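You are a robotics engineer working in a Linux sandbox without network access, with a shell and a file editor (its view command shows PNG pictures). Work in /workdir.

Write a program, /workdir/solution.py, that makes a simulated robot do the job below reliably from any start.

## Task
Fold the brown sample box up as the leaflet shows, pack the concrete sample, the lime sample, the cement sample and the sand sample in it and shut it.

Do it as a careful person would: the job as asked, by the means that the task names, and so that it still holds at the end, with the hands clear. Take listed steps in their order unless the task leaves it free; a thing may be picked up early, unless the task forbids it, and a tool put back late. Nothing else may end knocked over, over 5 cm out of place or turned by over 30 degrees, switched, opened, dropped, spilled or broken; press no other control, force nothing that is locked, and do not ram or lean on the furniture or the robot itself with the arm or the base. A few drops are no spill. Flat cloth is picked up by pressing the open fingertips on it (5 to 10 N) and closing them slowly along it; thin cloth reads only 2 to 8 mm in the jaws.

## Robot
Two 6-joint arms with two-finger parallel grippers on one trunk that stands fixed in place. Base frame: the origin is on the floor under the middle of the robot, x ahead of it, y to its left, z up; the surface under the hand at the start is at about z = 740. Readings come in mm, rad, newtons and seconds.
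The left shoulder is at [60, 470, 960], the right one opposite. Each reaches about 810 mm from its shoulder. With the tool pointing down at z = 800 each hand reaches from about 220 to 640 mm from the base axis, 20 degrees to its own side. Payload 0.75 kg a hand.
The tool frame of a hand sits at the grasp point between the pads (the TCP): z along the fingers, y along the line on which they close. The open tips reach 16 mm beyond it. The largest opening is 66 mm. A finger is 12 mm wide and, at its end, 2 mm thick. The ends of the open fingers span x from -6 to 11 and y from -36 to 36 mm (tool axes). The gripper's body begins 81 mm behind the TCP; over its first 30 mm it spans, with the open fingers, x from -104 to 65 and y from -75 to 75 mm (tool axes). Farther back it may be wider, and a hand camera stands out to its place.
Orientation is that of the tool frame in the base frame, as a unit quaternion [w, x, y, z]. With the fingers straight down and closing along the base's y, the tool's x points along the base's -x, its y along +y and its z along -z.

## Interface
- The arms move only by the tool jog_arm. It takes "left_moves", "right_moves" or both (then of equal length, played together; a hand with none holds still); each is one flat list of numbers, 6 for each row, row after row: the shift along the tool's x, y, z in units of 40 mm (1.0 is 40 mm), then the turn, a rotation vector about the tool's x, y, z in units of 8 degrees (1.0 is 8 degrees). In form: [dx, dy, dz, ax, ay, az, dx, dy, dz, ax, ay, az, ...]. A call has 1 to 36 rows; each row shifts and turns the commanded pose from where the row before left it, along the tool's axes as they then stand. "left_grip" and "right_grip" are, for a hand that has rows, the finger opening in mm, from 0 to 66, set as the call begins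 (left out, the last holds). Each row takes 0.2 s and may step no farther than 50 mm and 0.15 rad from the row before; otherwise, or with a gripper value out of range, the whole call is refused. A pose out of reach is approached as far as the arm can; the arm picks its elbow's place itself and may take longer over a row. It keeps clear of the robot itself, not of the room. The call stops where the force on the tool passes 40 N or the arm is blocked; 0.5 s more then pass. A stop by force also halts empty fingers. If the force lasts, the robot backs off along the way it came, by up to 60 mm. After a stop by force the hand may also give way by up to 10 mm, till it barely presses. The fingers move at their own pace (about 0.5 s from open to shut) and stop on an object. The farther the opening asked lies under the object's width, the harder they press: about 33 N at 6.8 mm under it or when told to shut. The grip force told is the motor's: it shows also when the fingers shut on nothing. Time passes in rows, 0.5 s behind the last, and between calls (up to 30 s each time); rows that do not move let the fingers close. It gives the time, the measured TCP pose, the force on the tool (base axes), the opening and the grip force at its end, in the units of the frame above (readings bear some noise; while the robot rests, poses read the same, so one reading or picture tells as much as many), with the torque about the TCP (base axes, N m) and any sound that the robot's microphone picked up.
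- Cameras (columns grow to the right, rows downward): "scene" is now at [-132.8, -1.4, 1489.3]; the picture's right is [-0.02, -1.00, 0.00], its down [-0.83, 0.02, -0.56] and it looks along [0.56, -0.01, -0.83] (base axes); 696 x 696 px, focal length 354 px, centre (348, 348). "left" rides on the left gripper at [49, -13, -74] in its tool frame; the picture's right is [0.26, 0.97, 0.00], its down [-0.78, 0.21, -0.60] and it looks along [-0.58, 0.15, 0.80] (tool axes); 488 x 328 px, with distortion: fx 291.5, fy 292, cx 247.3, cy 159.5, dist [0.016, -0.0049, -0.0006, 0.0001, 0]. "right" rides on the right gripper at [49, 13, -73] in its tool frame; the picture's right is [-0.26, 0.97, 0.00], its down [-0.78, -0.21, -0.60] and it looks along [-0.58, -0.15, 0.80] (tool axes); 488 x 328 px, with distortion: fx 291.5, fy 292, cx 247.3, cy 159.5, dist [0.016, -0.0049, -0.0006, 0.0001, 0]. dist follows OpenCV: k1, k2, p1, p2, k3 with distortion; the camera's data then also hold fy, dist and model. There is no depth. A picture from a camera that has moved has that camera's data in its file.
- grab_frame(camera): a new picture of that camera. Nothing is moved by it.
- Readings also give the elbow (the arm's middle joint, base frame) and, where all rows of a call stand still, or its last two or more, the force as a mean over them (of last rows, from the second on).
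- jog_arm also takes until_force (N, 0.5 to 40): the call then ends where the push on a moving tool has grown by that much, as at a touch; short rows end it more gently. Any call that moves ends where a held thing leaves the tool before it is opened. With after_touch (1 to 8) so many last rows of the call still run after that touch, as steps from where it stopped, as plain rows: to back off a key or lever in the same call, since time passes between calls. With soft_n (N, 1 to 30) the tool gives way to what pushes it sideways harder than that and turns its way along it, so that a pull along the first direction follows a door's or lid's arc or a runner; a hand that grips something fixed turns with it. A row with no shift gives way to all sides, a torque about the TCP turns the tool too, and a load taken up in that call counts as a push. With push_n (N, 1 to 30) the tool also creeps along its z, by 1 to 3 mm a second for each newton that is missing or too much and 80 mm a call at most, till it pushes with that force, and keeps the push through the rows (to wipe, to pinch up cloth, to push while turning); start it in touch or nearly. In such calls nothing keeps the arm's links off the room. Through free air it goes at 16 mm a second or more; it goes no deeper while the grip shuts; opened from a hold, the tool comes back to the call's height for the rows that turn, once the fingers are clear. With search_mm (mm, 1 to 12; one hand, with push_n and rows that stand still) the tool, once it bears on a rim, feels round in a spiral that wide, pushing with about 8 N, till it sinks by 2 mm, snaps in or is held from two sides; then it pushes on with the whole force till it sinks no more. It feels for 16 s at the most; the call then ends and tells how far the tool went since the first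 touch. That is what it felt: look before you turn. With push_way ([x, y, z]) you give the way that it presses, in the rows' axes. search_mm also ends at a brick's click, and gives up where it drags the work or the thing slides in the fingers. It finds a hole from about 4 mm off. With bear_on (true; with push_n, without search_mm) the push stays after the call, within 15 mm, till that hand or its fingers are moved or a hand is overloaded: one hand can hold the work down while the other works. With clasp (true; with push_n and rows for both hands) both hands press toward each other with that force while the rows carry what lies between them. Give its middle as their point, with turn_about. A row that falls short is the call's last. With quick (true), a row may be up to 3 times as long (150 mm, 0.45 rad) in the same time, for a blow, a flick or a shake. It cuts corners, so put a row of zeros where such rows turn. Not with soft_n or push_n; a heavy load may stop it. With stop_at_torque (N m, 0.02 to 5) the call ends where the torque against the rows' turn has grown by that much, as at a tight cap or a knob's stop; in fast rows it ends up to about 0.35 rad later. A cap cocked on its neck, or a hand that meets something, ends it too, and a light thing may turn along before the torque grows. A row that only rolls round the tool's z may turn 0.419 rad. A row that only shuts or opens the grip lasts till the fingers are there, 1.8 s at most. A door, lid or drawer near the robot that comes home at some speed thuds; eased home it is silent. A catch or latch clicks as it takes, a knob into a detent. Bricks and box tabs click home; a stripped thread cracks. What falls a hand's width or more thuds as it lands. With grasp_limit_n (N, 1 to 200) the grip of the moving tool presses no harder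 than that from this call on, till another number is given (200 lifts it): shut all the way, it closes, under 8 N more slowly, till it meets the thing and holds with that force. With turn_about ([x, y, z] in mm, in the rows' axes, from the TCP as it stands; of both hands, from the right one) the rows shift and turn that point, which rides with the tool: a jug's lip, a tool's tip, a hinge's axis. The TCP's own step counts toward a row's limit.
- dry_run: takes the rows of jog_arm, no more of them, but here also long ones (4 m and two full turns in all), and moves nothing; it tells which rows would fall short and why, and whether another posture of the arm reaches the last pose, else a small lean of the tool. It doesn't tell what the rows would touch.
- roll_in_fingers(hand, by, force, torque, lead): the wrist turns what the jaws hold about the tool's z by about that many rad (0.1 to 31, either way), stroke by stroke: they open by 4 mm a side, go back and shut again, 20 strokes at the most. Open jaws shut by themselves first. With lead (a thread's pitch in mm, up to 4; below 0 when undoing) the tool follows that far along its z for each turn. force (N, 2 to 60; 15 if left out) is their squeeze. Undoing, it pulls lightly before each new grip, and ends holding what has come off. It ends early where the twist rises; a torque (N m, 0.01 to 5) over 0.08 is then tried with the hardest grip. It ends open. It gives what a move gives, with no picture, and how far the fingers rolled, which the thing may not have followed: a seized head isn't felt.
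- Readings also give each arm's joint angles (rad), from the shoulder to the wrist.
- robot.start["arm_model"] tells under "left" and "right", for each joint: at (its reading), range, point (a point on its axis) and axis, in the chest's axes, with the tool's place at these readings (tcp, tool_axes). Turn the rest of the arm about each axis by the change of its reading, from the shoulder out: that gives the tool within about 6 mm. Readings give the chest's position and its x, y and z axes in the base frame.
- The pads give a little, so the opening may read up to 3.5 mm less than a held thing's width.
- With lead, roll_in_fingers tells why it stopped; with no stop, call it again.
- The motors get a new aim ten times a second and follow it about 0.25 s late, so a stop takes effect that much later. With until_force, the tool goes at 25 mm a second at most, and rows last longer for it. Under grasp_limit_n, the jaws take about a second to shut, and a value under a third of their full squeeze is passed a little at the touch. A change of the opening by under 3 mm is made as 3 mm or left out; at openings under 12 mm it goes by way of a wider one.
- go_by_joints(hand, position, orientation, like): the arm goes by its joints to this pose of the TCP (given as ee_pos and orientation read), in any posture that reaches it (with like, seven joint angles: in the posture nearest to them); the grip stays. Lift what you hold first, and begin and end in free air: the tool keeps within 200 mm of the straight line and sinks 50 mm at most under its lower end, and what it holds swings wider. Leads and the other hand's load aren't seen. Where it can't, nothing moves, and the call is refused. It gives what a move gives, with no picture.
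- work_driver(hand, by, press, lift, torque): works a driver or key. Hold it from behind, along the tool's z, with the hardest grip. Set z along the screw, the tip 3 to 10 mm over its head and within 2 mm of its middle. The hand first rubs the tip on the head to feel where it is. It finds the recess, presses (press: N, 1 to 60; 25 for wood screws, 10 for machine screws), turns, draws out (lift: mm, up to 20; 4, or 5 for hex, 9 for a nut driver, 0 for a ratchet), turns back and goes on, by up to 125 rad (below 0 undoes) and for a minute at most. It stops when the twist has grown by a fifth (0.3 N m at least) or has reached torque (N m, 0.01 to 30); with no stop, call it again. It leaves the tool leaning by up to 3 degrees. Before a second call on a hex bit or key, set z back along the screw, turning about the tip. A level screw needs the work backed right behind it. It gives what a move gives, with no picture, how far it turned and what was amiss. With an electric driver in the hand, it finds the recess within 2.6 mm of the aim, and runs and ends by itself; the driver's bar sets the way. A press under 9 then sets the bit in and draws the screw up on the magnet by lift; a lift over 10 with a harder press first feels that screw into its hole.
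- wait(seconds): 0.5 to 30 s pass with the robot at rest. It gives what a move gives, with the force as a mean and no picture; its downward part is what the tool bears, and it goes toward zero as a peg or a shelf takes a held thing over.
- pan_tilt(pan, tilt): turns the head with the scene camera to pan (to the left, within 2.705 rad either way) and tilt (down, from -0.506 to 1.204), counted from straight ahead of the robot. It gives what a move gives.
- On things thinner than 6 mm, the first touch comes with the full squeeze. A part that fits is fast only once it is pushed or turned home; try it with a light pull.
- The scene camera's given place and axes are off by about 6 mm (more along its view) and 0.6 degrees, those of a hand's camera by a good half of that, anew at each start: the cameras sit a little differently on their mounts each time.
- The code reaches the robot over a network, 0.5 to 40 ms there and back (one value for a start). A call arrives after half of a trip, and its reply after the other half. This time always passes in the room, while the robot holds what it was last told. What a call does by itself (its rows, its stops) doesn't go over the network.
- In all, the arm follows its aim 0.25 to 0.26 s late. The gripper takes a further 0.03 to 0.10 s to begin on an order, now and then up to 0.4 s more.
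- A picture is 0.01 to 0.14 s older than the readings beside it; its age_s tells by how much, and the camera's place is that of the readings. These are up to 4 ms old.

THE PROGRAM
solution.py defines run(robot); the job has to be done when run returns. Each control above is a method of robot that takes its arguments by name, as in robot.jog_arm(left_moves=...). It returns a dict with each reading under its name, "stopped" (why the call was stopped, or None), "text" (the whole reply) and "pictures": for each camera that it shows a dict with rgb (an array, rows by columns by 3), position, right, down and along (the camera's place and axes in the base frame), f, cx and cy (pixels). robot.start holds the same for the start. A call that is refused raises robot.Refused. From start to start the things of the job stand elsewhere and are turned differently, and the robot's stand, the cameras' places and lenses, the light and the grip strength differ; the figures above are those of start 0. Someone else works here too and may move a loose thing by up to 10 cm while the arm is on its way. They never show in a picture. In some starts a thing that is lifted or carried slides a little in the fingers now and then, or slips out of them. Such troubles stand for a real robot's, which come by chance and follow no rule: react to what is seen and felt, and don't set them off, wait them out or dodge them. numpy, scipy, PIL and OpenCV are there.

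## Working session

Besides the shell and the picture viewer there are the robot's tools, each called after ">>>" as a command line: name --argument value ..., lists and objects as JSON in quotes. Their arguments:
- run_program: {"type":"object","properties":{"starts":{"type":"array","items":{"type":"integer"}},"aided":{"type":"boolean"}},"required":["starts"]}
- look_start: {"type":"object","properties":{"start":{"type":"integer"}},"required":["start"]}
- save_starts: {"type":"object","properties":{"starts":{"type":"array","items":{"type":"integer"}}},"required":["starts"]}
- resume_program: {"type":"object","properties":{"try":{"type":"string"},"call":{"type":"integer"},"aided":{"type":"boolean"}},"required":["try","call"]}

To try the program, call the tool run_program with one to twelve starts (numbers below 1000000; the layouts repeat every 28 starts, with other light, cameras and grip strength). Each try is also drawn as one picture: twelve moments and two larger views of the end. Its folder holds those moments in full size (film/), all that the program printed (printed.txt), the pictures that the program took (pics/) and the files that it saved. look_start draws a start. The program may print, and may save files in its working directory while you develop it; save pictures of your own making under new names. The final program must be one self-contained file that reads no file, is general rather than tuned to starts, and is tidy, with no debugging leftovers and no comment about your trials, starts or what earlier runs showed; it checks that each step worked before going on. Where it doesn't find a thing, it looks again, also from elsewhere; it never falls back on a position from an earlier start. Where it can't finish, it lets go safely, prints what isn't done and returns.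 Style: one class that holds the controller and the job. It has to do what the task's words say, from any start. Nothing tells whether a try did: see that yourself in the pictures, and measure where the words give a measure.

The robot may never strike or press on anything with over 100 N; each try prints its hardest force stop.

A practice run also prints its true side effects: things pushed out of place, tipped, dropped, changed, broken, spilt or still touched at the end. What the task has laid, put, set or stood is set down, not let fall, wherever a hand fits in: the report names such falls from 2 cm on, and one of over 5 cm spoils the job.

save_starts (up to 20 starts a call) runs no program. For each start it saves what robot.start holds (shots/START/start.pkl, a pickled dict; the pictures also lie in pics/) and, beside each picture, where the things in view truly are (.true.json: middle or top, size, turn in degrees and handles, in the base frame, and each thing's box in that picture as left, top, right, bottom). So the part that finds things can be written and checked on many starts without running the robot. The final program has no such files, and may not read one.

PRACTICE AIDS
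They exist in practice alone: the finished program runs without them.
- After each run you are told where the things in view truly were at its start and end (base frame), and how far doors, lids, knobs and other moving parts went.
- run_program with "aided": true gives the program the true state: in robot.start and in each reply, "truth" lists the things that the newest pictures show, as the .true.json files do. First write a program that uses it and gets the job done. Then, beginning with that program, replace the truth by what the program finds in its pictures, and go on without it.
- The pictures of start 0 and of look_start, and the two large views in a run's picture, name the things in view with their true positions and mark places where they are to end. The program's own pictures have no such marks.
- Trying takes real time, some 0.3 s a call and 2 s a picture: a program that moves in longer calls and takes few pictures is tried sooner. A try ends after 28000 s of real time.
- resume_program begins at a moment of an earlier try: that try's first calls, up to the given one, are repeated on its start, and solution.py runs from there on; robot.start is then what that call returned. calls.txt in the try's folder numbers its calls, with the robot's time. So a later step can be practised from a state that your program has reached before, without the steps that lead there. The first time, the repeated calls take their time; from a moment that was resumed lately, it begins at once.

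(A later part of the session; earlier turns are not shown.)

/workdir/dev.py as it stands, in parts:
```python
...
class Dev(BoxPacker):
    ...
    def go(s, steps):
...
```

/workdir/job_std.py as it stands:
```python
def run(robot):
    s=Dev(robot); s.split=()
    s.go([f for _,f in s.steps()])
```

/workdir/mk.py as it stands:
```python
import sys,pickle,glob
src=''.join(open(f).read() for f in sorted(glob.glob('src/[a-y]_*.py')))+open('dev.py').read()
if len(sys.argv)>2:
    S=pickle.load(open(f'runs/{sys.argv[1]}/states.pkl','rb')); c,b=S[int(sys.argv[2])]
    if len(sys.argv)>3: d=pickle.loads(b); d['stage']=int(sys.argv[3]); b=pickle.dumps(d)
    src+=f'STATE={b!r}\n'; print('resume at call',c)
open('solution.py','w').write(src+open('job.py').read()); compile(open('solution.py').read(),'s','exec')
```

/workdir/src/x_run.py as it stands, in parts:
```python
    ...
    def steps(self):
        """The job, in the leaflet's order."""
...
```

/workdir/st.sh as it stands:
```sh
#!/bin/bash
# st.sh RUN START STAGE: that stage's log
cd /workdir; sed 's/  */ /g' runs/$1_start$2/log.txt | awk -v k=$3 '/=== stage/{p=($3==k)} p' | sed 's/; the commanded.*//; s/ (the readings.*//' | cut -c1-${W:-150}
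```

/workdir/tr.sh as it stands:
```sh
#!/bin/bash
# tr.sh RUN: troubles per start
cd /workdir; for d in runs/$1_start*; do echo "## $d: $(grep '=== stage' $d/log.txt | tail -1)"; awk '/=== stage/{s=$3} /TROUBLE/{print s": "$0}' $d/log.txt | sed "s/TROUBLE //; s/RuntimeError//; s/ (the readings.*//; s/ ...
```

```bash
cd /workdir && W=120 ./st.sh 078 6 10 | grep -v -E "^track|drag_box|lead"; cat > job.py <<'E'
def run(robot):
    s=Dev(robot); s.split=(); s.tries=2
    s.go([f for _,f in s.steps()][:6])
E
python3 mk.py 076_start18 5
```

```text
=== stage 10 after call 614
search cement sample [ 569. -303.5 0. ] [580.0, -303.0, 756.0]
search lime sample [359. 425.5 0. ] [361.0, 426.0, 756.0]
[1189] reach_for r(105,488,65)e(7,0,-4) 
[1193] carry r(84,468,18)e(1,-1,-1) 
[1196] carry r(85,468,16)e(3,-1,-3)w39 
[1197] carry r(83,468,62)e(0,-1,0)w39 
[1205] carry r(41,31,108)e(4,4,-12)w39 
[1209] carry r(36,27,37)e(-1,0,2)w39 
[1212] carry r(36,27,22)e(-1,0,0)w39F(-1,0,2) 
[1213] carry r(36,28,22)e(-1,1,0)w49F(0,1,1) 
[1214] carry r(36,27,78)e(-1,0,-2)w49 
[1223] reach_for l(70,-431,65)e(3,-1,-4) 
[1226] carry l(45,-421,17)e(2,1,-2) 
[1229] carry l(45,-421,17)e(1,1,-2)w45 
[1230] carry l(44,-421,60)e(1,1,-2)w45 
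[1237] carry l(42,-26,88)e(5,-3,-12)w45 
[1241] carry l(37,-20,40)e(0,3,4)w45 
[1244] carry l(37,-22,22)e(0,1,0)w45F(0,2,2) 
[1245] carry l(39,-24,18)e(2,-1,-4)w55F(5,-8,2) 
[1246] carry l(37,-23,77)e(0,0,-3)w55 
[1256] reach_for r(-144,317,50)e(8,3,-10) 
[1259] carry r(-183,305,20)e(0,0,1) 
[1262] carry r(-185,305,20)e(-3,1,1)w46 
[1263] carry r(-181,306,58)e(1,2,-4)w46 
[1268] carry r(-36,37,117)e(4,4,-13)w46 
[1272] carry r(-40,32,39)e(0,-1,3)w46 
[1275] carry r(-41,33,25)e(-1,0,4)w46F(2,2,9) 
[1276] carry r(-40,35,17)e(0,2,-5)w56F(2,5,1) 
[1278] carry r(-40,34,74)e(0,1,-6)w56 
[1288] reach_for l(140,-340,63)e(3,-2,-2) 
[1291] carry l(108,-343,18)e(1,2,-1) 
[1294] carry l(106,-343,17)e(-1,2,-2)w45 
[1295] carry l(106,-344,62)e(-1,0,0)w45 
[1301] carry l(-37,-26,83)e(3,-3,-12)w45 
[1304] carry l(-39,-22,40)e(1,1,4)w45 
[1307] carry l(-41,-23,22)e(-1,0,0)w45F(1,0,1) 
[1308] carry l(-40,-24,20)e(0,-1,-2)w55F(8,-8,2) 
[1310] carry l(-40,-25,75)e(0,-2,-5)w55 
resume at call 314
```

>>> resume_program --try "076_start18" --call 314 --aided true

```text
start 18: the program ran to its end; ended at 820 s after 111 calls; force stops 0; side effects: none; picture: runs/079_start18/film.png
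truly, at the start (base frame, mm): brown sample box middle [486.0, -92.0, 741.0], turned 140.0 degrees; concrete sample middle [667.0, -407.0, 754.0], turned 75.0 degrees; brown sample box inside top [485.0, -94.0, 743.0], turned 140.0 degrees; lime sample middle [485.0, 342.0, 756.0], turned -167.0 degrees; cement sample middle [529.0, -417.0, 756.0], turned 71.0 degrees; sand sample middle [616.0, 256.0, 756.0], turned 174.0 degrees; brown sample box left lid wing middle [445.0, -299.0, 741.0], turned to 0.0 degrees (shut 90.0, open 0.0); brown sample box left back ear middle [512.0, -236.0, 741.0], turned to 0.0 degrees (shut 90.0, open 0.0); brown sample box lid middle [368.0, -230.0, 741.0], turned to 0.0 degrees (shut 90.0, open 0.0); brown sample box lid flap middle [314.0, -294.0, 741.0], turned to 0.0 degrees (shut 90.0, open 0.0); brown sample box back wall middle [425.0, -163.0, 741.0], turned to -0.0 degrees (shut 90.0, open 0.0); brown sample box left side middle [572.0, -166.0, 741.0], turned to 0.0 degrees (shut 90.0, open 0.0); brown sample box right side middle [400.0, -19.0, 741.0], turned to 0.0 degrees (shut 90.0, open 0.0); brown sample box right lid wing middle [288.0, -165.0, 741.0], turned to 0.0 degrees (shut 90.0, open 0.0); brown sample box right back ear middle [340.0, -90.0, 741.0], turned to 0.0 degrees (shut 90.0, open 0.0); brown sample box right front ear middle [462.0, 53.0, 741.0], turned to -0.0 degrees (shut 90.0, open 0.0)
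truly, at the end (base frame, mm): brown sample box middle [399.0, 62.0, 742.0], turned 178.0 degrees; concrete sample middle [667.0, -407.0, 754.0], turned 75.0 degrees; brown sample box inside top [399.0, 60.0, 743.0], turned 178.0 degrees; lime sample middle [503.0, 344.0, 756.0], turned -163.0 degrees; cement sample middle [529.0, -417.0, 756.0], turned 71.0 degrees; sand sample middle [591.0, 394.0, 756.0], turned 174.0 degrees; brown sample box wall top middle [402.0, 131.0, 785.0], turned to 89.2 degrees (shut 90.0, open 0.0); brown sample box front wall middle [402.0, 134.0, 763.0], turned to 89.3 degrees (shut 90.0, open 0.0); brown sample box inner wall middle [402.0, 127.0, 763.0], turned to 89.8 degrees (shut 90.0, open 0.0); brown sample box right side middle [308.0, 65.0, 763.0], turned to 89.1 degrees (shut 90.0, open 0.0); brown sample box left side middle [491.0, 59.0, 763.0], turned to 89.1 degrees (shut 90.0, open 0.0); brown sample box right back ear middle [330.0, -2.0, 763.0], turned to 92.8 degrees (shut 90.0, open 0.0); brown sample box back wall middle [396.0, -31.0, 742.0], turned to -0.1 degrees (shut 90.0, open 0.0); brown sample box lid flap middle [390.0, -203.0, 742.0], turned to 0.1 degrees (shut 90.0, open 0.0); brown sample box lid middle [393.0, -119.0, 742.0], turned to -0.0 degrees (shut 90.0, open 0.0); brown sample box right lid wing middle [290.0, -118.0, 742.0], turned to 0.3 degrees (shut 90.0, open 0.0)
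truly, parts that move: brown sample box left lid wing turns from 90 (shut) to 0 (open) degrees: 0 at the start, 0 to 0.2 on the way, 0.2 at the end; brown sample box left back ear turns from 90 (shut) to 0 (open) degrees: 0 at the start, -14.3 to 158.6 on the way, 90.3 at the end; brown sample box lid turns from 90 (shut) to 0 (open) degrees: 0 at the start, -0.4 to 0.1 on the way, -0 at the end; brown sample box lid flap turns from 90 (shut) to 0 (open) degrees: 0 at the start, 0 to 0.2 on the way, 0.1 at the end; brown sample box back wall turns from 90 (shut) to 0 (open) degrees: -0 at the start, -0.1 to 1.6 on the way, -0.1 at the end; brown sample box left side turns from 90 (shut) to 0 (open) degrees: 0 at the start, 0 to 141.2 on the way, 89.1 at the end; brown sample box right side turns from 90 (shut) to 0 (open) degrees: 0 at the start, 0 to 139.9 on the way, 89.1 at the end; brown sample box right lid wing turns from 90 (shut) to 0 (open) degrees: 0 at the start, 0 to 0.6 on the way, 0.3 at the end
```

```bash
cd /workdir && W=130 ./st.sh 079 18 5 | grep -E "swing|roll|strad|TROUB|raise_p|click"
```

```text
[702] swing_edge l(-3,-127,1)e(-3,-5,-1) box(399,64,177.0,t0) fw=1 wt=57 iw=5 
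[703] swing_edge l(0,-117,2)e(0,-1,0)F(5,-18,4) r(-2,59,2)e(-3,4,-1)w0F(4,8,26) wt=76 
[708] swing_edge l(0,-96,35)e(0,7,2)F(-1,-8,2) wt=49 fw=58 
[710] raise_panel l(1,-157,18)e(1,0,-2) r(-2,59,2)e(-3,4,-1)w0F(2,1,24) iw=4 fw=26 
[725] swing_edge l(0,-121,8)e(0,-2,0) 
[727] swing_edge l(3,-109,6)e(3,1,-1)F(6,-7,3) r(0,58,2)e(-3,4,-1)w0F(2,4,24) 
[730] swing_edge l(3,-83,28)e(3,5,-1)F(4,-7,-1) box(399,64,177.0,t1) bw=1 fw=74 FE-=86 
[736] raise_panel l(1,-110,88)e(1,1,-2) r(-1,58,2)e(-4,4,-1)w0F(4,2,26) box(399,64,177.0,t0) fw=42 FE-=85 FE+=86 
[750] roll_front l(-2,-51,69)e(-2,4,8)w52F(4,-5,4) wt=65 iw=6 fw=74 FE-=86 S-=82 
[751] straddle l(-1,-64,42)e(-1,-2,0)w50F(6,-6,5) wt=69 fw=78 FE-=88 
[752] straddle l(-1,-62,40)e(-1,-4,-3)w50F(1,-4,-4) iw=8 fw=82 FE-=92 FE+=92 
[753] straddle l(-1,-56,38)e(-1,-1,0)w47F(1,-4,-2) wt=67 fw=92 FE-=104 FE+=104 S+=84 S-=84 
[754] straddle l(-3,-56,37)e(-3,-1,6)w45F(6,-11,6) box(400,64,177.0,t0) wt=65 iw=17 
[755] straddle l(-4,-55,33)e(-4,0,8)w43F(10,-15,19) wt=60 iw=35 FE-=103 FE+=103 
[757] straddle l(-5,-57,16)e(-5,-1,-3)w36F(0,-7,8) box(401,63,177.0,t0) iw=45 fw=87 wt=87 FE-=89 FE+=90 S-=89 S+=89 
[760] straddle l(-1,-57,14)e(-1,0,2)w32F(2,-7,6) box(400,62,177.0,t0) iw=53 wt=89 
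[762] straddle l(3,-57,5)e(3,2,-2)w29F(1,-7,2) box(400,60,178.0,t0) iw=64 wt=88 
[765] roll_front l(2,-58,4)e(2,2,-3)w24 box(401,59,177.0,t0) iw=75 fw=88 wt=85 
[768] roll_front l(3,-60,5)e(3,2,-2)w21 iw=88 wt=77 
[770] roll_front l(2,-65,5)e(2,-1,-3)w17 fw=90 iw=108 wt=70 
[771] roll_front l(2,-66,5)e(2,1,-4)w13 
[772] roll_front l(3,-64,6)e(3,4,-3)w10 
[783] pinch_front l(4,-67,10)e(4,2,-1)w8 box(400,61,178.0,t0) wt=80 heard: click, click
[807] click_front l(0,-66,50)e(0,-1,3)w40 
[808] click_front l(1,-67,46)e(1,-2,0)w40F(1,0,8) 
[808] click_front l(0,-66,47)e(0,-1,1)w40F(4,-3,13) 
[810] click_front l(1,-65,46)e(1,0,0)w40F(-2,2,18) wt=81 iw=98 
[810] click_front l(0,-65,45)e(0,0,-1)w40F(-5,3,24) wt=88 iw=91 
[813] click_front l(0,-66,91)e(0,-1,1)w40 box(399,62,178.0,t0) 
```

```bash
cd /workdir && cp job_std.py job.py && python3 mk.py && N=1 timeout 500 python3 mock.py 3 2>&1 | tail -3
```

```text
3 t=1119 {'1travel q4': '1.34/-1.6', '2travel q4': '0.72/-1.8', '4travel q4': '0.86/1.7', '8travel q4': '0.82/1.7', '11settle q4': '0.79/-1.6', '11bear_down q4': '0.79/-1.7', '11lay_lid_over q4': '0.84/-1.6', '11travel q4': '1.30/1.8'} === stage 12 after call 543
```

>>> run_program --starts '[28,29,30,31,32,33,35,36,38,39,41,42]' --aided true

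```text
start 28: the program ran to its end; ended at 1492 s after 833 calls; force stops 1, the hardest at 42 N; side effects: none; picture: runs/080_start28/film.png
truly, at the start (base frame, mm): brown sample box middle [389.0, -81.0, 741.0], turned -6.0 degrees; concrete sample middle [363.0, -315.0, 754.0], turned 24.0 degrees; brown sample box inside top [390.0, -79.0, 743.0], turned -6.0 degrees; lime sample middle [431.0, 248.0, 756.0], turned 72.0 degrees; cement sample middle [579.0, -413.0, 756.0], turned -174.0 degrees; sand sample middle [308.0, 218.0, 756.0], turned -118.0 degrees; brown sample box inner wall middle [375.0, -223.0, 741.0], turned to 0.0 degrees (shut 90.0, open 0.0); brown sample box right front ear middle [492.0, -187.0, 741.0], turned to -0.0 degrees (shut 90.0, open 0.0); brown sample box left lid wing middle [305.0, 113.0, 741.0], turned to 0.0 degrees (shut 90.0, open 0.0); brown sample box lid middle [407.0, 100.0, 741.0], turned to 0.0 degrees (shut 90.0, open 0.0); brown sample box wall top middle [378.0, -198.0, 741.0], turned to -0.0 degrees (shut 90.0, open 0.0); brown sample box left back ear middle [286.0, 23.0, 741.0], turned to 0.0 degrees (shut 90.0, open 0.0); brown sample box back wall middle [399.0, 12.0, 741.0], turned to -0.0 degrees (shut 90.0, open 0.0); brown sample box lid flap middle [416.0, 183.0, 741.0], turned to 0.0 degrees (shut 90.0, open 0.0); brown sample box front wall middle [380.0, -174.0, 741.0], turned to -0.0 degrees (shut 90.0, open 0.0); brown sample box right lid wing middle [510.0, 92.0, 741.0], turned to 0.0 degrees (shut 90.0, open 0.0)
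truly, at the end (base frame, mm): brown sample box middle [396.0, -20.0, 741.0], turned -3.0 degrees; brown sample box inside top [396.0, -18.0, 743.0], turned -3.0 degrees
truly, parts that move: brown sample box inner wall turns from 90 (shut) to 0 (open) degrees: 0 at the start, -1 to 108.4 on the way, 89.3 at the end; brown sample box right front ear turns from 90 (shut) to 0 (open) degrees: -0 at the start, -20.8 to 150.6 on the way, 89.5 at the end; brown sample box left lid wing turns from 90 (shut) to 0 (open) degrees: 0 at the start, 0 to 172 on the way, 99 at the end; brown sample box lid turns from 90 (shut) to 0 (open) degrees: 0 at the start, -0.4 to 95.6 on the way, 95.1 at the end; brown sample box wall top turns from 90 (shut) to 0 (open) degrees: -0 at the start, -0 to 97.9 on the way, 89.8 at the end; brown sample box left back ear turns from 90 (shut) to 0 (open) degrees: 0 at the start, -10.1 to 160.2 on the way, 89.3 at the end; brown sample box back wall turns from 90 (shut) to 0 (open) degrees: -0 at the start, -1.4 to 90.6 on the way, 87.3 at the end; brown sample box lid flap turns from 90 (shut) to 0 (open) degrees: 0 at the start, 0 to 116.7 on the way, 84 at the end

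start 29: the program ran to its end; ended at 1440 s after 794 calls; force stops 0; side effects: none; picture: runs/080_start29/film.png
truly, at the start (base frame, mm): brown sample box middle [339.0, 13.0, 741.0], turned -172.0 degrees; concrete sample middle [426.0, -399.0, 754.0], turned -64.0 degrees; brown sample box inside top [339.0, 11.0, 743.0], turned -172.0 degrees; lime sample middle [482.0, 200.0, 756.0], turned 79.0 degrees; cement sample middle [499.0, -310.0, 756.0], turned 121.0 degrees; sand sample middle [489.0, 318.0, 756.0], turned -123.0 degrees; brown sample box lid flap middle [376.0, -249.0, 741.0], turned to 0.0 degrees (shut 90.0, open 0.0); brown sample box lid middle [364.0, -167.0, 741.0], turned to 0.0 degrees (shut 90.0, open 0.0); brown sample box left lid wing middle [467.0, -155.0, 741.0], turned to 0.0 degrees (shut 90.0, open 0.0); brown sample box inner wall middle [319.0, 154.0, 741.0], turned to 0.0 degrees (shut 90.0, open 0.0); brown sample box wall top middle [322.0, 130.0, 741.0], turned to -0.0 degrees (shut 90.0, open 0.0); brown sample box front wall middle [326.0, 105.0, 741.0], turned to -0.0 degrees (shut 90.0, open 0.0); brown sample box back wall middle [352.0, -79.0, 741.0], turned to -0.0 degrees (shut 90.0, open 0.0); brown sample box right lid wing middle [262.0, -184.0, 741.0], turned to 0.0 degrees (shut 90.0, open 0.0); brown sample box left back ear middle [464.0, -63.0, 741.0], turned to 0.0 degrees (shut 90.0, open 0.0); brown sample box left front ear middle [437.0, 123.0, 741.0], turned to -0.0 degrees (shut 90.0, open 0.0)
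truly, at the end (base frame, mm): brown sample box inside top [382.0, 5.0, 743.0], turned -178.0 degrees; sand sample middle [417.0, 32.0, 759.0], turned 166.0 degrees
truly, parts that move: brown sample box lid flap turns from 90 (shut) to 0 (open) degrees: 0 at the start, 0 to 122.9 on the way, 84 at the end; brown sample box lid turns from 90 (shut) to 0 (open) degrees: 0 at the start, -0.4 to 95.6 on the way, 95.5 at the end; brown sample box left lid wing turns from 90 (shut) to 0 (open) degrees: 0 at the start, 0 to 170 on the way, 89.7 at the end; brown sample box inner wall turns from 90 (shut) to 0 (open) degrees: 0 at the start, -1.5 to 108.7 on the way, 87.9 at the end; brown sample box wall top turns from 90 (shut) to 0 (open) degrees: -0 at the start, -0 to 97.4 on the way, 91.1 at the end; brown sample box front wall turns from 90 (shut) to 0 (open) degrees: -0 at the start, -0 to 91.6 on the way, 89.3 at the end; brown sample box back wall turns from 90 (shut) to 0 (open) degrees: -0 at the start, -1.1 to 90.6 on the way, 87.3 at the end; brown sample box right lid wing turns from 90 (shut) to 0 (open) degrees: 0 at the start, 0 to 172 on the way, 99.2 at the end

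start 30: the program ran to its end; ended at 837 s after 443 calls; force stops 1, the hardest at 40 N; side effects: none; picture: runs/080_start30/film.png
truly, at the start (base frame, mm): brown sample box middle [463.0, -75.0, 741.0], turned 40.0 degrees; concrete sample middle [290.0, -285.0, 754.0], turned 80.0 degrees; brown sample box inside top [462.0, -74.0, 743.0], turned 40.0 degrees; lime sample middle [488.0, 213.0, 756.0], turned -27.0 degrees; cement sample middle [478.0, -320.0, 756.0], turned 76.0 degrees; sand sample middle [658.0, 345.0, 756.0], turned 80.0 degrees; brown sample box right lid wing middle [423.0, 132.0, 741.0], turned to 0.0 degrees (shut 90.0, open 0.0); brown sample box lid middle [346.0, 64.0, 741.0], turned to 0.0 degrees (shut 90.0, open 0.0); brown sample box lid flap middle [292.0, 128.0, 741.0], turned to 0.0 degrees (shut 90.0, open 0.0); brown sample box right back ear middle [489.0, 69.0, 741.0], turned to 0.0 degrees (shut 90.0, open 0.0); brown sample box back wall middle [403.0, -4.0, 741.0], turned to -0.0 degrees (shut 90.0, open 0.0); brown sample box left lid wing middle [265.0, -1.0, 741.0], turned to 0.0 degrees (shut 90.0, open 0.0); brown sample box right side middle [549.0, -2.0, 741.0], turned to 0.0 degrees (shut 90.0, open 0.0); brown sample box left back ear middle [317.0, -77.0, 741.0], turned to 0.0 degrees (shut 90.0, open 0.0); brown sample box left side middle [376.0, -148.0, 741.0], turned to 0.0 degrees (shut 90.0, open 0.0); brown sample box left front ear middle [438.0, -221.0, 741.0], turned to -0.0 degrees (shut 90.0, open 0.0)
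truly, at the end (base frame, mm): brown sample box middle [418.0, -293.0, 742.0], turned 0.0 degrees; concrete sample middle [283.0, -351.0, 754.0], turned 29.0 degrees; brown sample box inside top [418.0, -291.0, 743.0], turned 0.0 degrees; lime sample middle [504.0, 303.0, 756.0], turned -12.0 degrees; cement sample middle [537.0, -357.0, 756.0], turned 70.0 degrees; sand sample middle [658.0, 345.0, 756.0], turned 80.0 degrees; brown sample box inner wall middle [418.0, -376.0, 797.0], turned to 24.9 degrees (shut 90.0, open 0.0); brown sample box wall top middle [418.0, -391.0, 778.0], turned to 55.5 degrees (shut 90.0, open 0.0); brown sample box left front ear middle [352.0, -364.0, 765.0], turned to 84.7 degrees (shut 90.0, open 0.0); brown sample box front wall middle [418.0, -378.0, 758.0], turned to 50.1 degrees (shut 90.0, open 0.0); brown sample box left side middle [325.0, -293.0, 763.0], turned to 85.7 degrees (shut 90.0, open 0.0); brown sample box right front ear middle [484.0, -364.0, 765.0], turned to 83.9 degrees (shut 90.0, open 0.0); brown sample box left back ear middle [350.0, -225.0, 765.0], turned to 92.1 degrees (shut 90.0, open 0.0); brown sample box right side middle [511.0, -293.0, 763.0], turned to 86.2 degrees (shut 90.0, open 0.0); brown sample box right back ear middle [487.0, -225.0, 764.0], turned to 90.7 degrees (shut 90.0, open 0.0); brown sample box back wall middle [418.0, -200.0, 742.0], turned to 0.0 degrees (shut 90.0, open 0.0)
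truly, parts that move: brown sample box right lid wing turns from 90 (shut) to 0 (open) degrees: 0 at the start, 0 to 0.2 on the way, 0.2 at the end; brown sample box lid turns from 90 (shut) to 0 (open) degrees: 0 at the start, -0.3 to 0.3 on the way, 0.2 at the end; brown sample box lid flap turns from 90 (shut) to 0 (open) degrees: 0 at the start, 0 to 0.2 on the way, 0.1 at the end; brown sample box right back ear turns from 90 (shut) to 0 (open) degrees: 0 at the start, -21.8 to 160.9 on the way, 90.7 at the end; brown sample box back wall turns from 90 (shut) to 0 (open) degrees: -0 at the start, -0.5 to 1.3 on the way, 0 at the end; brown sample box left lid wing turns from 90 (shut) to 0 (open) degrees: 0 at the start, 0 to 0.4 on the way, 0.3 at the end; brown sample box right side turns from 90 (shut) to 0 (open) degrees: 0 at the start, 0 to 143.7 on the way, 86.2 at the end; brown sample box left back ear turns from 90 (shut) to 0 (open) degrees: 0 at the start, -19.6 to 162.4 on the way, 92.1 at the end

start 31: the program ran to its end; ended at 1355 s after 740 calls; force stops 0; side effects: none; picture: runs/080_start31/film.png
truly, at the start (base frame, mm): brown sample box middle [410.0, 126.0, 741.0], turned -149.0 degrees; concrete sample middle [289.0, -191.0, 754.0], turned 178.0 degrees; brown sample box inside top [411.0, 125.0, 743.0], turned -149.0 degrees; lime sample middle [366.0, 386.0, 756.0], turned 123.0 degrees; cement sample middle [435.0, -220.0, 756.0], turned 62.0 degrees; sand sample middle [559.0, 485.0, 756.0], turned -28.0 degrees; brown sample box right back ear middle [362.0, -12.0, 741.0], turned to 0.0 degrees (shut 90.0, open 0.0); brown sample box right lid wing middle [418.0, -85.0, 741.0], turned to 0.0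 degrees (shut 90.0, open 0.0); brown sample box right side middle [313.0, 67.0, 741.0], turned to 0.0 degrees (shut 90.0, open 0.0); brown sample box back wall middle [459.0, 46.0, 741.0], turned to -0.0 degrees (shut 90.0, open 0.0); brown sample box lid middle [504.0, -29.0, 741.0], turned to 0.0 degrees (shut 90.0, open 0.0); brown sample box lid flap middle [548.0, -100.0, 741.0], turned to 0.0 degrees (shut 90.0, open 0.0); brown sample box right front ear middle [264.0, 148.0, 741.0], turned to -0.0 degrees (shut 90.0, open 0.0); brown sample box left front ear middle [457.0, 266.0, 741.0], turned to -0.0 degrees (shut 90.0, open 0.0); brown sample box inner wall middle [336.0, 248.0, 741.0], turned to 0.0 degrees (shut 90.0, open 0.0); brown sample box left lid wing middle [594.0, 23.0, 741.0], turned to 0.0 degrees (shut 90.0, open 0.0)
truly, at the end (base frame, mm): sand sample middle [433.0, 34.0, 759.0], turned -117.0 degrees
truly, parts that move: brown sample box right back ear turns from 90 (shut) to 0 (open) degrees: 0 at the start, -12.4 to 158.7 on the way, 88.1 at the end; brown sample box right lid wing turns from 90 (shut) to 0 (open) degrees: 0 at the start, 0 to 172 on the way, 98.9 at the end; brown sample box right side turns from 90 (shut) to 0 (open) degrees: 0 at the start, 0 to 140.3 on the way, 90.5 at the end; brown sample box back wall turns from 90 (shut) to 0 (open) degrees: -0 at the start, -0.4 to 90.6 on the way, 87.2 at the end; brown sample box lid turns from 90 (shut) to 0 (open) degrees: 0 at the start, -0.3 to 95.6 on the way, 94.4 at the end; brown sample box lid flap turns from 90 (shut) to 0 (open) degrees: 0 at the start, 0 to 124.7 on the way, 84 at the end; brown sample box right front ear turns from 90 (shut) to 0 (open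) degrees: -0 at the start, -12.5 to 151.6 on the way, 89.5 at the end; brown sample box left front ear turns from 90 (shut) to 0 (open) degrees: -0 at the start, -12.9 to 148.8 on the way, 89.5 at the end

start 32: the program ran to its end; ended at 900 s after 477 calls; force stops 0; side effects: parcel front is still touched; parcel roll is still touched; parcel inner is still touched; picture: runs/080_start32/film.png
truly, at the start (base frame, mm): brown sample box middle [364.0, 51.0, 741.0], turned -173.0 degrees; concrete sample middle [325.0, -304.0, 754.0], turned 103.0 degrees; brown sample box inside top [365.0, 49.0, 743.0], turned -173.0 degrees; lime sample middle [300.0, 296.0, 756.0], turned -30.0 degrees; cement sample middle [280.0, -420.0, 756.0], turned 143.0 degrees; sand sample middle [547.0, 325.0, 756.0], turned -169.0 degrees; brown sample box wall top middle [349.0, 168.0, 741.0], turned to -0.0 degrees (shut 90.0, open 0.0); brown sample box front wall middle [352.0, 143.0, 741.0], turned to -0.0 degrees (shut 90.0, open 0.0); brown sample box inner wall middle [346.0, 192.0, 741.0], turned to 0.0 degrees (shut 90.0, open 0.0); brown sample box right front ear middle [240.0, 131.0, 741.0], turned to -0.0 degrees (shut 90.0, open 0.0); brown sample box right lid wing middle [286.0, -145.0, 741.0], turned to 0.0 degrees (shut 90.0, open 0.0); brown sample box lid middle [388.0, -129.0, 741.0], turned to 0.0 degrees (shut 90.0, open 0.0); brown sample box right side middle [252.0, 36.0, 741.0], turned to 0.0 degrees (shut 90.0, open 0.0); brown sample box left front ear middle [464.0, 160.0, 741.0], turned to -0.0 degrees (shut 90.0, open 0.0); brown sample box back wall middle [377.0, -42.0, 741.0], turned to -0.0 degrees (shut 90.0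, open 0.0); brown sample box right back ear middle [264.0, -56.0, 741.0], turned to 0.0 degrees (shut 90.0, open 0.0)
truly, at the end (base frame, mm): brown sample box middle [312.0, 450.0, 900.0], turned -179.0 degrees; concrete sample middle [325.0, -304.0, 754.0], turned 103.0 degrees; brown sample box inside top [312.0, 448.0, 900.0], turned -179.0 degrees; cement sample middle [280.0, -420.0, 756.0], turned 143.0 degrees; sand sample middle [547.0, 325.0, 756.0], turned -169.0 degrees; brown sample box inner wall middle [311.0, 498.0, 989.0], turned to 108.0 degrees (shut 90.0, open 0.0); brown sample box wall top middle [311.0, 519.0, 990.0], turned to 10.2 degrees (shut 90.0, open 0.0); brown sample box front wall middle [311.0, 512.0, 966.0], turned to 35.1 degrees (shut 90.0, open 0.0); brown sample box left front ear middle [378.0, 492.0, 965.0], turned to 81.4 degrees (shut 90.0, open 0.0); brown sample box right front ear middle [244.0, 491.0, 963.0], turned to 82.7 degrees (shut 90.0, open 0.0); brown sample box left side middle [406.0, 438.0, 918.0], turned to 83.8 degrees (shut 90.0, open 0.0); brown sample box right side middle [219.0, 436.0, 916.0], turned to 84.6 degrees (shut 90.0, open 0.0); brown sample box right back ear middle [244.0, 382.0, 875.0], turned to 90.0 degrees (shut 90.0, open 0.0); brown sample box left back ear middle [383.0, 383.0, 877.0], turned to 89.1 degrees (shut 90.0, open 0.0); brown sample box back wall middle [314.0, 376.0, 844.0], turned to 5.2 degrees (shut 90.0, open 0.0); brown sample box lid middle [315.0, 302.0, 796.0], turned to 1.1 degrees (shut 90.0, open 0.0)
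truly, parts that move: brown sample box wall top turns from 90 (shut) to 0 (open) degrees: -0 at the start, -0 to 31.1 on the way, 10.2 at the end; brown sample box front wall turns from 90 (shut) to 0 (open) degrees: -0 at the start, -0.2 to 90.9 on the way, 35.1 at the end; brown sample box inner wall turns from 90 (shut) to 0 (open) degrees: 0 at the start, 0 to 131.2 on the way, 108 at the end; brown sample box right front ear turns from 90 (shut) to 0 (open) degrees: -0 at the start, -14.6 to 151.3 on the way, 82.7 at the end; brown sample box right lid wing turns from 90 (shut) to 0 (open) degrees: 0 at the start, 0 to 0.2 on the way, 0.1 at the end; brown sample box lid turns from 90 (shut) to 0 (open) degrees: 0 at the start, -0.4 to 1.1 on the way, 1.1 at the end; brown sample box right side turns from 90 (shut) to 0 (open) degrees: 0 at the start, 0 to 141.3 on the way, 84.6 at the end; brown sample box left front ear turns from 90 (shut) to 0 (open) degrees: -0 at the start, -12 to 150.1 on the way, 81.4 at the end

start 33: the program ran to its end; ended at 1462 s after 827 calls; force stops 0; side effects: none; picture: runs/080_start33/film.png
truly, at the start (base frame, mm): brown sample box middle [423.0, 128.0, 741.0], turned -33.0 degrees; concrete sample middle [335.0, -249.0, 754.0], turned 118.0 degrees; brown sample box inside top [424.0, 129.0, 743.0], turned -33.0 degrees; lime sample middle [375.0, 376.0, 756.0], turned 17.0 degrees; cement sample middle [535.0, -201.0, 756.0], turned 91.0 degrees; sand sample middle [521.0, 430.0, 756.0], turned 110.0 degrees; brown sample box left back ear middle [378.0, 267.0, 741.0], turned to 0.0 degrees (shut 90.0, open 0.0); brown sample box left lid wing middle [436.0, 338.0, 741.0], turned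 to 0.0 degrees (shut 90.0, open 0.0); brown sample box back wall middle [474.0, 206.0, 741.0], turned to -0.0 degrees (shut 90.0, open 0.0); brown sample box lid middle [521.0, 280.0, 741.0], turned to 0.0 degrees (shut 90.0, open 0.0); brown sample box left side middle [328.0, 189.0, 741.0], turned to 0.0 degrees (shut 90.0, open 0.0); brown sample box inner wall middle [345.0, 8.0, 741.0], turned to 0.0 degrees (shut 90.0, open 0.0); brown sample box lid flap middle [567.0, 350.0, 741.0], turned to 0.0 degrees (shut 90.0, open 0.0); brown sample box wall top middle [359.0, 29.0, 741.0], turned to -0.0 degrees (shut 90.0, open 0.0); brown sample box front wall middle [372.0, 50.0, 741.0], turned to -0.0 degrees (shut 90.0, open 0.0); brown sample box left front ear middle [276.0, 109.0, 741.0], turned to -0.0 degrees (shut 90.0, open 0.0)
truly, at the end (base frame, mm): brown sample box middle [396.0, -12.0, 741.0], turned -2.0 degrees; brown sample box inside top [397.0, -10.0, 743.0], turned -2.0 degrees
truly, parts that move: brown sample box left back ear turns from 90 (shut) to 0 (open) degrees: 0 at the start, -14.9 to 159.4 on the way, 90.7 at the end; brown sample box left lid wing turns from 90 (shut) to 0 (open) degrees: 0 at the start, 0 to 172 on the way, 98.7 at the end; brown sample box back wall turns from 90 (shut) to 0 (open) degrees: -0 at the start, -1.1 to 90.6 on the way, 87.3 at the end; brown sample box lid turns from 90 (shut) to 0 (open) degrees: 0 at the start, -0.5 to 95.6 on the way, 95.5 at the end; brown sample box left side turns from 90 (shut) to 0 (open) degrees: 0 at the start, 0 to 141.5 on the way, 90.4 at the end; brown sample box inner wall turns from 90 (shut) to 0 (open) degrees: 0 at the start, -0.9 to 109.9 on the way, 88.3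 at the end; brown sample box lid flap turns from 90 (shut) to 0 (open) degrees: 0 at the start, 0 to 117.6 on the way, 83.9 at the end; brown sample box wall top turns from 90 (shut) to 0 (open) degrees: -0 at the start, -0.1 to 98.6 on the way, 90.7 at the end

start 35: the program ran to its end; ended at 1327 s after 736 calls; force stops 0; side effects: none; picture: runs/080_start35/film.png
truly, at the start (base frame, mm): brown sample box middle [355.0, 76.0, 741.0], turned 167.0 degrees; concrete sample middle [539.0, -293.0, 754.0], turned -37.0 degrees; brown sample box inside top [354.0, 75.0, 743.0], turned 167.0 degrees; lime sample middle [311.0, 394.0, 756.0], turned 93.0 degrees; cement sample middle [340.0, -278.0, 756.0], turned 48.0 degrees; sand sample middle [409.0, 290.0, 756.0], turned -110.0 degrees; brown sample box lid middle [314.0, -100.0, 741.0], turned to 0.0 degrees (shut 90.0, open 0.0); brown sample box right front ear middle [266.0, 195.0, 741.0], turned to -0.0 degrees (shut 90.0, open 0.0); brown sample box front wall middle [376.0, 167.0, 741.0], turned to -0.0 degrees (shut 90.0, open 0.0); brown sample box wall top middle [382.0, 191.0, 741.0], turned to -0.0 degrees (shut 90.0, open 0.0); brown sample box right lid wing middle [213.0, -80.0, 741.0], turned to 0.0 degrees (shut 90.0, open 0.0); brown sample box inner wall middle [387.0, 215.0, 741.0], turned to 0.0 degrees (shut 90.0, open 0.0); brown sample box right side middle [244.0, 102.0, 741.0], turned to 0.0 degrees (shut 90.0, open 0.0); brown sample box back wall middle [334.0, -15.0, 741.0], turned to -0.0 degrees (shut 90.0, open 0.0); brown sample box lid flap middle [295.0, -182.0, 741.0], turned to 0.0 degrees (shut 90.0, open 0.0); brown sample box right back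 ear middle [224.0, 12.0, 741.0], turned to 0.0 degrees (shut 90.0, open 0.0)
truly, at the end (base frame, mm): brown sample box inside top [399.0, 16.0, 743.0], turned -179.0 degrees; sand sample middle [440.0, 37.0, 759.0], turned 178.0 degrees
truly, parts that move: brown sample box lid turns from 90 (shut) to 0 (open) degrees: 0 at the start, -0.3 to 95.6 on the way, 95.2 at the end; brown sample box right front ear turns from 90 (shut) to 0 (open) degrees: -0 at the start, -14.9 to 151.9 on the way, 89.5 at the end; brown sample box front wall turns from 90 (shut) to 0 (open) degrees: -0 at the start, -0.4 to 91.5 on the way, 89.3 at the end; brown sample box wall top turns from 90 (shut) to 0 (open) degrees: -0 at the start, -0 to 97.3 on the way, 88.3 at the end; brown sample box right lid wing turns from 90 (shut) to 0 (open) degrees: 0 at the start, 0 to 172 on the way, 98.6 at the end; brown sample box inner wall turns from 90 (shut) to 0 (open) degrees: 0 at the start, 0 to 109.2 on the way, 90.7 at the end; brown sample box right side turns from 90 (shut) to 0 (open) degrees: 0 at the start, 0 to 141.5 on the way, 89.8 at the end; brown sample box back wall turns from 90 (shut) to 0 (open) degrees: -0 at the start, -1 to 90.7 on the way, 87.3 at the end

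start 36: the program ran to its end; ended at 1225 s after 667 calls; force stops 0; side effects: none; picture: runs/080_start36/film.png
truly, at the start (base frame, mm): brown sample box middle [391.0, -14.0, 741.0], turned -153.0 degrees; concrete sample middle [355.0, -334.0, 754.0], turned -129.0 degrees; brown sample box inside top [392.0, -16.0, 743.0], turned -153.0 degrees; lime sample middle [519.0, 252.0, 756.0], turned -145.0 degrees; cement sample middle [306.0, -427.0, 756.0], turned -164.0 degrees; sand sample middle [370.0, 287.0, 756.0], turned 167.0 degrees; brown sample box inner wall middle [325.0, 112.0, 741.0], turned to 0.0 degrees (shut 90.0, open 0.0); brown sample box wall top middle [336.0, 91.0, 741.0], turned to -0.0 degrees (shut 90.0, open 0.0); brown sample box front wall middle [348.0, 68.0, 741.0], turned to -0.0 degrees (shut 90.0, open 0.0); brown sample box left front ear middle [447.0, 122.0, 741.0], turned to -0.0 degrees (shut 90.0, open 0.0); brown sample box right front ear middle [247.0, 18.0, 741.0], turned to -0.0 degrees (shut 90.0, open 0.0); brown sample box left side middle [491.0, 38.0, 741.0], turned to 0.0 degrees (shut 90.0, open 0.0); brown sample box right side middle [290.0, -66.0, 741.0], turned to 0.0 degrees (shut 90.0, open 0.0); brown sample box right lid wing middle [384.0, -225.0, 741.0], turned to 0.0 degrees (shut 90.0, open 0.0); brown sample box right back ear middle [333.0, -149.0, 741.0], turned to 0.0 degrees (shut 90.0, open 0.0); brown sample box lid middle [474.0, -175.0, 741.0], turned to 0.0 degrees (shut 90.0, open 0.0)
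truly, at the end (base frame, mm): brown sample box middle [396.0, 76.0, 742.0], turned 179.0 degrees; concrete sample middle [280.0, -336.0, 754.0], turned -149.0 degrees; brown sample box inside top [396.0, 74.0, 743.0], turned 179.0 degrees; lime sample middle [499.0, 363.0, 756.0], turned -124.0 degrees; cement sample middle [306.0, -427.0, 756.0], turned -164.0 degrees; sand sample middle [279.0, 355.0, 756.0], turned -179.0 degrees; brown sample box lid flap middle [392.0, -189.0, 742.0], turned to 0.2 degrees (shut 90.0, open 0.0); brown sample box wall top middle [397.0, 144.0, 784.0], turned to 92.7 degrees (shut 90.0, open 0.0); brown sample box front wall middle [397.0, 148.0, 763.0], turned to 89.3 degrees (shut 90.0, open 0.0); brown sample box inner wall middle [397.0, 141.0, 763.0], turned to 86.3 degrees (shut 90.0, open 0.0)
truly, parts that move: brown sample box inner wall turns from 90 (shut) to 0 (open) degrees: 0 at the start, 0 to 109.4 on the way, 86.3 at the end; brown sample box wall top turns from 90 (shut) to 0 (open) degrees: -0 at the start, -0 to 98.2 on the way, 92.7 at the end; brown sample box front wall turns from 90 (shut) to 0 (open) degrees: -0 at the start, -0.3 to 91.2 on the way, 89.3 at the end; brown sample box left front ear turns from 90 (shut) to 0 (open) degrees: -0 at the start, -21.5 to 153.6 on the way, 89.5 at the end; brown sample box right front ear turns from 90 (shut) to 0 (open) degrees: -0 at the start, -19.2 to 149.5 on the way, 89.5 at the end; brown sample box left side turns from 90 (shut) to 0 (open) degrees: 0 at the start, 0 to 143.6 on the way, 89.5 at the end; brown sample box right side turns from 90 (shut) to 0 (open) degrees: 0 at the start, 0 to 142.8 on the way, 91.8 at the end; brown sample box right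 lid wing turns from 90 (shut) to 0 (open) degrees: 0 at the start, 0 to 33.5 on the way, 15.5 at the end

start 38: the program ran to its end; ended at 1388 s after 749 calls; force stops 0; side effects: none; picture: runs/080_start38/film.png
truly, at the start (base frame, mm): brown sample box middle [484.0, 172.0, 741.0], turned -180.0 degrees; concrete sample middle [530.0, -211.0, 754.0], turned 83.0 degrees; brown sample box inside top [484.0, 170.0, 743.0], turned -180.0 degrees; lime sample middle [413.0, 432.0, 756.0], turned 112.0 degrees; cement sample middle [611.0, -129.0, 756.0], turned 55.0 degrees; sand sample middle [585.0, 422.0, 756.0], turned -130.0 degrees; brown sample box right lid wing middle [382.0, -13.0, 741.0], turned to 0.0 degrees (shut 90.0, open 0.0); brown sample box right front ear middle [370.0, 266.0, 741.0], turned to -0.0 degrees (shut 90.0, open 0.0); brown sample box right back ear middle [372.0, 78.0, 741.0], turned to 0.0 degrees (shut 90.0, open 0.0); brown sample box lid flap middle [486.0, -93.0, 741.0], turned to 0.0 degrees (shut 90.0, open 0.0); brown sample box lid middle [485.0, -10.0, 741.0], turned to 0.0 degrees (shut 90.0, open 0.0); brown sample box inner wall middle [483.0, 314.0, 741.0], turned to 0.0 degrees (shut 90.0, open 0.0); brown sample box wall top middle [483.0, 290.0, 741.0], turned to -0.0 degrees (shut 90.0, open 0.0); brown sample box front wall middle [483.0, 265.0, 741.0], turned to -0.0 degrees (shut 90.0, open 0.0); brown sample box right side middle [371.0, 171.0, 741.0], turned to 0.0 degrees (shut 90.0, open 0.0); brown sample box back wall middle [485.0, 78.0, 741.0], turned to -0.0 degrees (shut 90.0, open 0.0)
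truly, at the end (base frame, mm): brown sample box inside top [400.0, 10.0, 743.0], turned -178.0 degrees; sand sample middle [437.0, 38.0, 759.0], turned 141.0 degrees
truly, parts that move: brown sample box right lid wing turns from 90 (shut) to 0 (open) degrees: 0 at the start, 0 to 172 on the way, 96.8 at the end; brown sample box right front ear turns from 90 (shut) to 0 (open) degrees: -0 at the start, -9.1 to 151.3 on the way, 89.5 at the end; brown sample box right back ear turns from 90 (shut) to 0 (open) degrees: 0 at the start, -9.1 to 159.2 on the way, 91.2 at the end; brown sample box lid flap turns from 90 (shut) to 0 (open) degrees: 0 at the start, 0 to 120.4 on the way, 84 at the end; brown sample box lid turns from 90 (shut) to 0 (open) degrees: 0 at the start, -0.2 to 95.6 on the way, 95.2 at the end; brown sample box inner wall turns from 90 (shut) to 0 (open) degrees: 0 at the start, 0 to 109.8 on the way, 88.8 at the end; brown sample box wall top turns from 90 (shut) to 0 (open) degrees: -0 at the start, -0 to 98 on the way, 90.2 at the end; brown sample box front wall turns from 90 (shut) to 0 (open) degrees: -0 at the start, -0.4 to 91.5 on the way, 89.3 at the end

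start 39: the program ran to its end; ended at 1359 s after 746 calls; force stops 0; side effects: none; picture: runs/080_start39/film.png
truly, at the start (base frame, mm): brown sample box middle [394.0, 95.0, 741.0], turned 167.0 degrees; concrete sample middle [322.0, -376.0, 754.0], turned -167.0 degrees; brown sample box inside top [394.0, 94.0, 743.0], turned 167.0 degrees; lime sample middle [371.0, 324.0, 756.0], turned -96.0 degrees; cement sample middle [420.0, -233.0, 756.0], turned -8.0 degrees; sand sample middle [346.0, 477.0, 756.0], turned 179.0 degrees; brown sample box right lid wing middle [253.0, -61.0, 741.0], turned to 0.0 degrees (shut 90.0, open 0.0); brown sample box lid middle [354.0, -81.0, 741.0], turned to 0.0 degrees (shut 90.0, open 0.0); brown sample box right front ear middle [306.0, 214.0, 741.0], turned to -0.0 degrees (shut 90.0, open 0.0); brown sample box wall top middle [421.0, 210.0, 741.0], turned to -0.0 degrees (shut 90.0, open 0.0); brown sample box lid flap middle [335.0, -163.0, 741.0], turned to 0.0 degrees (shut 90.0, open 0.0); brown sample box inner wall middle [426.0, 234.0, 741.0], turned to 0.0 degrees (shut 90.0, open 0.0); brown sample box front wall middle [415.0, 186.0, 741.0], turned to -0.0 degrees (shut 90.0, open 0.0); brown sample box right back ear middle [264.0, 30.0, 741.0], turned to 0.0 degrees (shut 90.0, open 0.0); brown sample box back wall middle [373.0, 4.0, 741.0], turned to -0.0 degrees (shut 90.0, open 0.0); brown sample box right side middle [284.0, 121.0, 741.0], turned to 0.0 degrees (shut 90.0, open 0.0)
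truly, at the end (base frame, mm): brown sample box inside top [395.0, 9.0, 743.0], turned -180.0 degrees; sand sample middle [434.0, 36.0, 759.0], turned 88.0 degrees
truly, parts that move: brown sample box right lid wing turns from 90 (shut) to 0 (open) degrees: 0 at the start, 0 to 172 on the way, 99.4 at the end; brown sample box lid turns from 90 (shut) to 0 (open) degrees: 0 at the start, -0.3 to 95.6 on the way, 95.5 at the end; brown sample box right front ear turns from 90 (shut) to 0 (open) degrees: -0 at the start, -10.4 to 150.1 on the way, 89.5 at the end; brown sample box wall top turns from 90 (shut) to 0 (open) degrees: -0 at the start, -0 to 97.6 on the way, 89.1 at the end; brown sample box lid flap turns from 90 (shut) to 0 (open) degrees: 0 at the start, 0 to 126 on the way, 84 at the end; brown sample box inner wall turns from 90 (shut) to 0 (open) degrees: 0 at the start, 0 to 109.8 on the way, 89.9 at the end; brown sample box front wall turns from 90 (shut) to 0 (open) degrees: -0 at the start, -0.3 to 91.6 on the way, 89.3 at the end; brown sample box right back ear turns from 90 (shut) to 0 (open) degrees: 0 at the start, -10.4 to 158.3 on the way, 90.2 at the end

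start 41: the program ran to its end; ended at 888 s after 458 calls; force stops 0; side effects: none; picture: runs/080_start41/film.png
truly, at the start (base frame, mm): brown sample box middle [459.0, 122.0, 741.0], turned 180.0 degrees; concrete sample middle [623.0, -381.0, 754.0], turned 55.0 degrees; brown sample box inside top [459.0, 120.0, 743.0], turned 180.0 degrees; lime sample middle [533.0, 450.0, 756.0], turned 155.0 degrees; cement sample middle [445.0, -344.0, 756.0], turned -9.0 degrees; sand sample middle [581.0, 326.0, 756.0], turned 11.0 degrees; brown sample box right front ear middle [346.0, 217.0, 741.0], turned to -0.0 degrees (shut 90.0, open 0.0); brown sample box right side middle [346.0, 122.0, 741.0], turned to 0.0 degrees (shut 90.0, open 0.0); brown sample box front wall middle [459.0, 215.0, 741.0], turned to -0.0 degrees (shut 90.0, open 0.0); brown sample box wall top middle [459.0, 240.0, 741.0], turned to -0.0 degrees (shut 90.0, open 0.0); brown sample box inner wall middle [459.0, 264.0, 741.0], turned to 0.0 degrees (shut 90.0, open 0.0); brown sample box right back ear middle [346.0, 29.0, 741.0], turned to 0.0 degrees (shut 90.0, open 0.0); brown sample box right lid wing middle [356.0, -62.0, 741.0], turned to 0.0 degrees (shut 90.0, open 0.0); brown sample box back wall middle [459.0, 28.0, 741.0], turned to -0.0 degrees (shut 90.0, open 0.0); brown sample box left front ear middle [572.0, 217.0, 741.0], turned to -0.0 degrees (shut 90.0, open 0.0); brown sample box left side middle [572.0, 122.0, 741.0], turned to 0.0 degrees (shut 90.0, open 0.0)
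truly, at the end (base frame, mm): brown sample box middle [305.0, 395.0, 51.0], turned 0.0 degrees; concrete sample middle [623.0, -381.0, 754.0], turned 55.0 degrees; lime sample middle [533.0, 450.0, 756.0], turned 155.0 degrees; cement sample middle [445.0, -344.0, 756.0], turned -9.0 degrees; sand sample middle [581.0, 326.0, 756.0], turned 11.0 degrees
truly, parts that move: brown sample box right front ear turns from 90 (shut) to 0 (open) degrees: -0 at the start, -7.5 to 150.3 on the way, 89 at the end; brown sample box right side turns from 90 (shut) to 0 (open) degrees: 0 at the start, -0.1 to 138 on the way, 88.4 at the end; brown sample box front wall turns from 90 (shut) to 0 (open) degrees: -0 at the start, -0.1 to 92.2 on the way, 83.7 at the end; brown sample box wall top turns from 90 (shut) to 0 (open) degrees: -0 at the start, -0 to 71.3 on the way, 37.5 at the end; brown sample box inner wall turns from 90 (shut) to 0 (open) degrees: 0 at the start, -1.3 to 125.5 on the way, 99 at the end; brown sample box right back ear turns from 90 (shut) to 0 (open) degrees: 0 at the start, -7.5 to 162.7 on the way, 89.8 at the end; brown sample box right lid wing turns from 90 (shut) to 0 (open) degrees: 0 at the start, 0 to 0.2 on the way, 0.1 at the end; brown sample box back wall turns from 90 (shut) to 0 (open) degrees: -0 at the start, -0.2 to 25.9 on the way, 8.3 at the end

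start 42: the program ran to its end; ended at 1368 s after 740 calls; force stops 0; side effects: none; picture: runs/080_start42/film.png
truly, at the start (base frame, mm): brown sample box middle [445.0, -70.0, 741.0], turned 14.0 degrees; concrete sample middle [350.0, -514.0, 754.0], turned -168.0 degrees; brown sample box inside top [445.0, -68.0, 743.0], turned 14.0 degrees; lime sample middle [336.0, 358.0, 756.0], turned 8.0 degrees; cement sample middle [480.0, -326.0, 756.0], turned -1.0 degrees; sand sample middle [596.0, 219.0, 756.0], turned 125.0 degrees; brown sample box left lid wing middle [301.0, 84.0, 741.0], turned to 0.0 degrees (shut 90.0, open 0.0); brown sample box left back ear middle [313.0, -7.0, 741.0], turned to 0.0 degrees (shut 90.0, open 0.0); brown sample box lid middle [402.0, 106.0, 741.0], turned to 0.0 degrees (shut 90.0, open 0.0); brown sample box back wall middle [423.0, 21.0, 741.0], turned to -0.0 degrees (shut 90.0, open 0.0); brown sample box inner wall middle [479.0, -209.0, 741.0], turned to 0.0 degrees (shut 90.0, open 0.0); brown sample box wall top middle [473.0, -185.0, 741.0], turned to -0.0 degrees (shut 90.0, open 0.0); brown sample box left front ear middle [358.0, -189.0, 741.0], turned to -0.0 degrees (shut 90.0, open 0.0); brown sample box front wall middle [467.0, -161.0, 741.0], turned to -0.0 degrees (shut 90.0, open 0.0); brown sample box lid flap middle [382.0, 187.0, 741.0], turned to 0.0 degrees (shut 90.0, open 0.0); brown sample box left side middle [335.0, -97.0, 741.0], turned to 0.0 degrees (shut 90.0, open 0.0)
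truly, at the end (base frame, mm): brown sample box middle [399.0, -16.0, 741.0], turned 0.0 degrees; brown sample box inside top [399.0, -14.0, 743.0], turned 0.0 degrees
truly, parts that move: brown sample box left lid wing turns from 90 (shut) to 0 (open) degrees: 0 at the start, 0 to 172 on the way, 100 at the end; brown sample box left back ear turns from 90 (shut) to 0 (open) degrees: 0 at the start, -18.8 to 159.7 on the way, 91.1 at the end; brown sample box lid turns from 90 (shut) to 0 (open) degrees: 0 at the start, -0.4 to 95.3 on the way, 95.2 at the end; brown sample box back wall turns from 90 (shut) to 0 (open) degrees: -0 at the start, -0.1 to 90.6 on the way, 87.5 at the end; brown sample box inner wall turns from 90 (shut) to 0 (open) degrees: 0 at the start, -1.5 to 108.7 on the way, 90.6 at the end; brown sample box wall top turns from 90 (shut) to 0 (open) degrees: -0 at the start, -0 to 89.8 on the way, 88.5 at the end; brown sample box left front ear turns from 90 (shut) to 0 (open) degrees: -0 at the start, -18.9 to 146.8 on the way, 89.5 at the end; brown sample box front wall turns from 90 (shut) to 0 (open) degrees: -0 at the start, -0.1 to 91.8 on the way, 89.3 at the end
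```

```bash
cd /workdir && ./tr.sh 080
```

```text
## runs/080_start28: === stage 12 after call 833
5: straddle<roll_front<fold_front ('stopped in row 2 (right hand): the force on the tool passed its limit at 42 N
## runs/080_start29: === stage 12 after call 794
## runs/080_start30: === stage 5 after call 346
5: straddle<roll_front<fold_front ('stopped in row 2 (right hand): the force on the tool passed its limit at 40 N
5: set_aside<clear_space<bring_box<fold_front ('there is no room to set the cement sample aside')
5: set_aside<clear_space<bring_box<fold_front ('there is no room to set the cement sample aside')
## runs/080_start31: === stage 12 after call 740
## runs/080_start32: === stage 5 after call 296
5: roll_front<fold_front ('the inner wall has not rolled in')
5: roll_front<fold_front ('the inner wall has not rolled in')
5: locate_box<click_front<fold_front ('the box is not where it can be made out')
## runs/080_start33: === stage 12 after call 827
## runs/080_start35: === stage 12 after call 736
## runs/080_start36: === stage 7 after call 521
4: fold_ears<<lambda> ('an ear has sprung back')
7: check_fold<fold_wing ('the card has sprung back too far')
7: check_fold<fold_wing ('the card has sprung back too far')
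7: check_fold<fold_wing ('the card has sprung back too far')
## runs/080_start38: === stage 12 after call 749
## runs/080_start39: === stage 12 after call 746
1: reach_for<carry<set_aside<clear_space<bring_box<fold_side ('the cement sample is no longer where it was')
## runs/080_start41: === stage 5 after call 264
5: confirm_box<come_down<click_front<fold_front ('the box has moved')
5: locate_box<click_front<fold_front ('the box is not where it can be made out')
## runs/080_start42: === stage 12 after call 740
```

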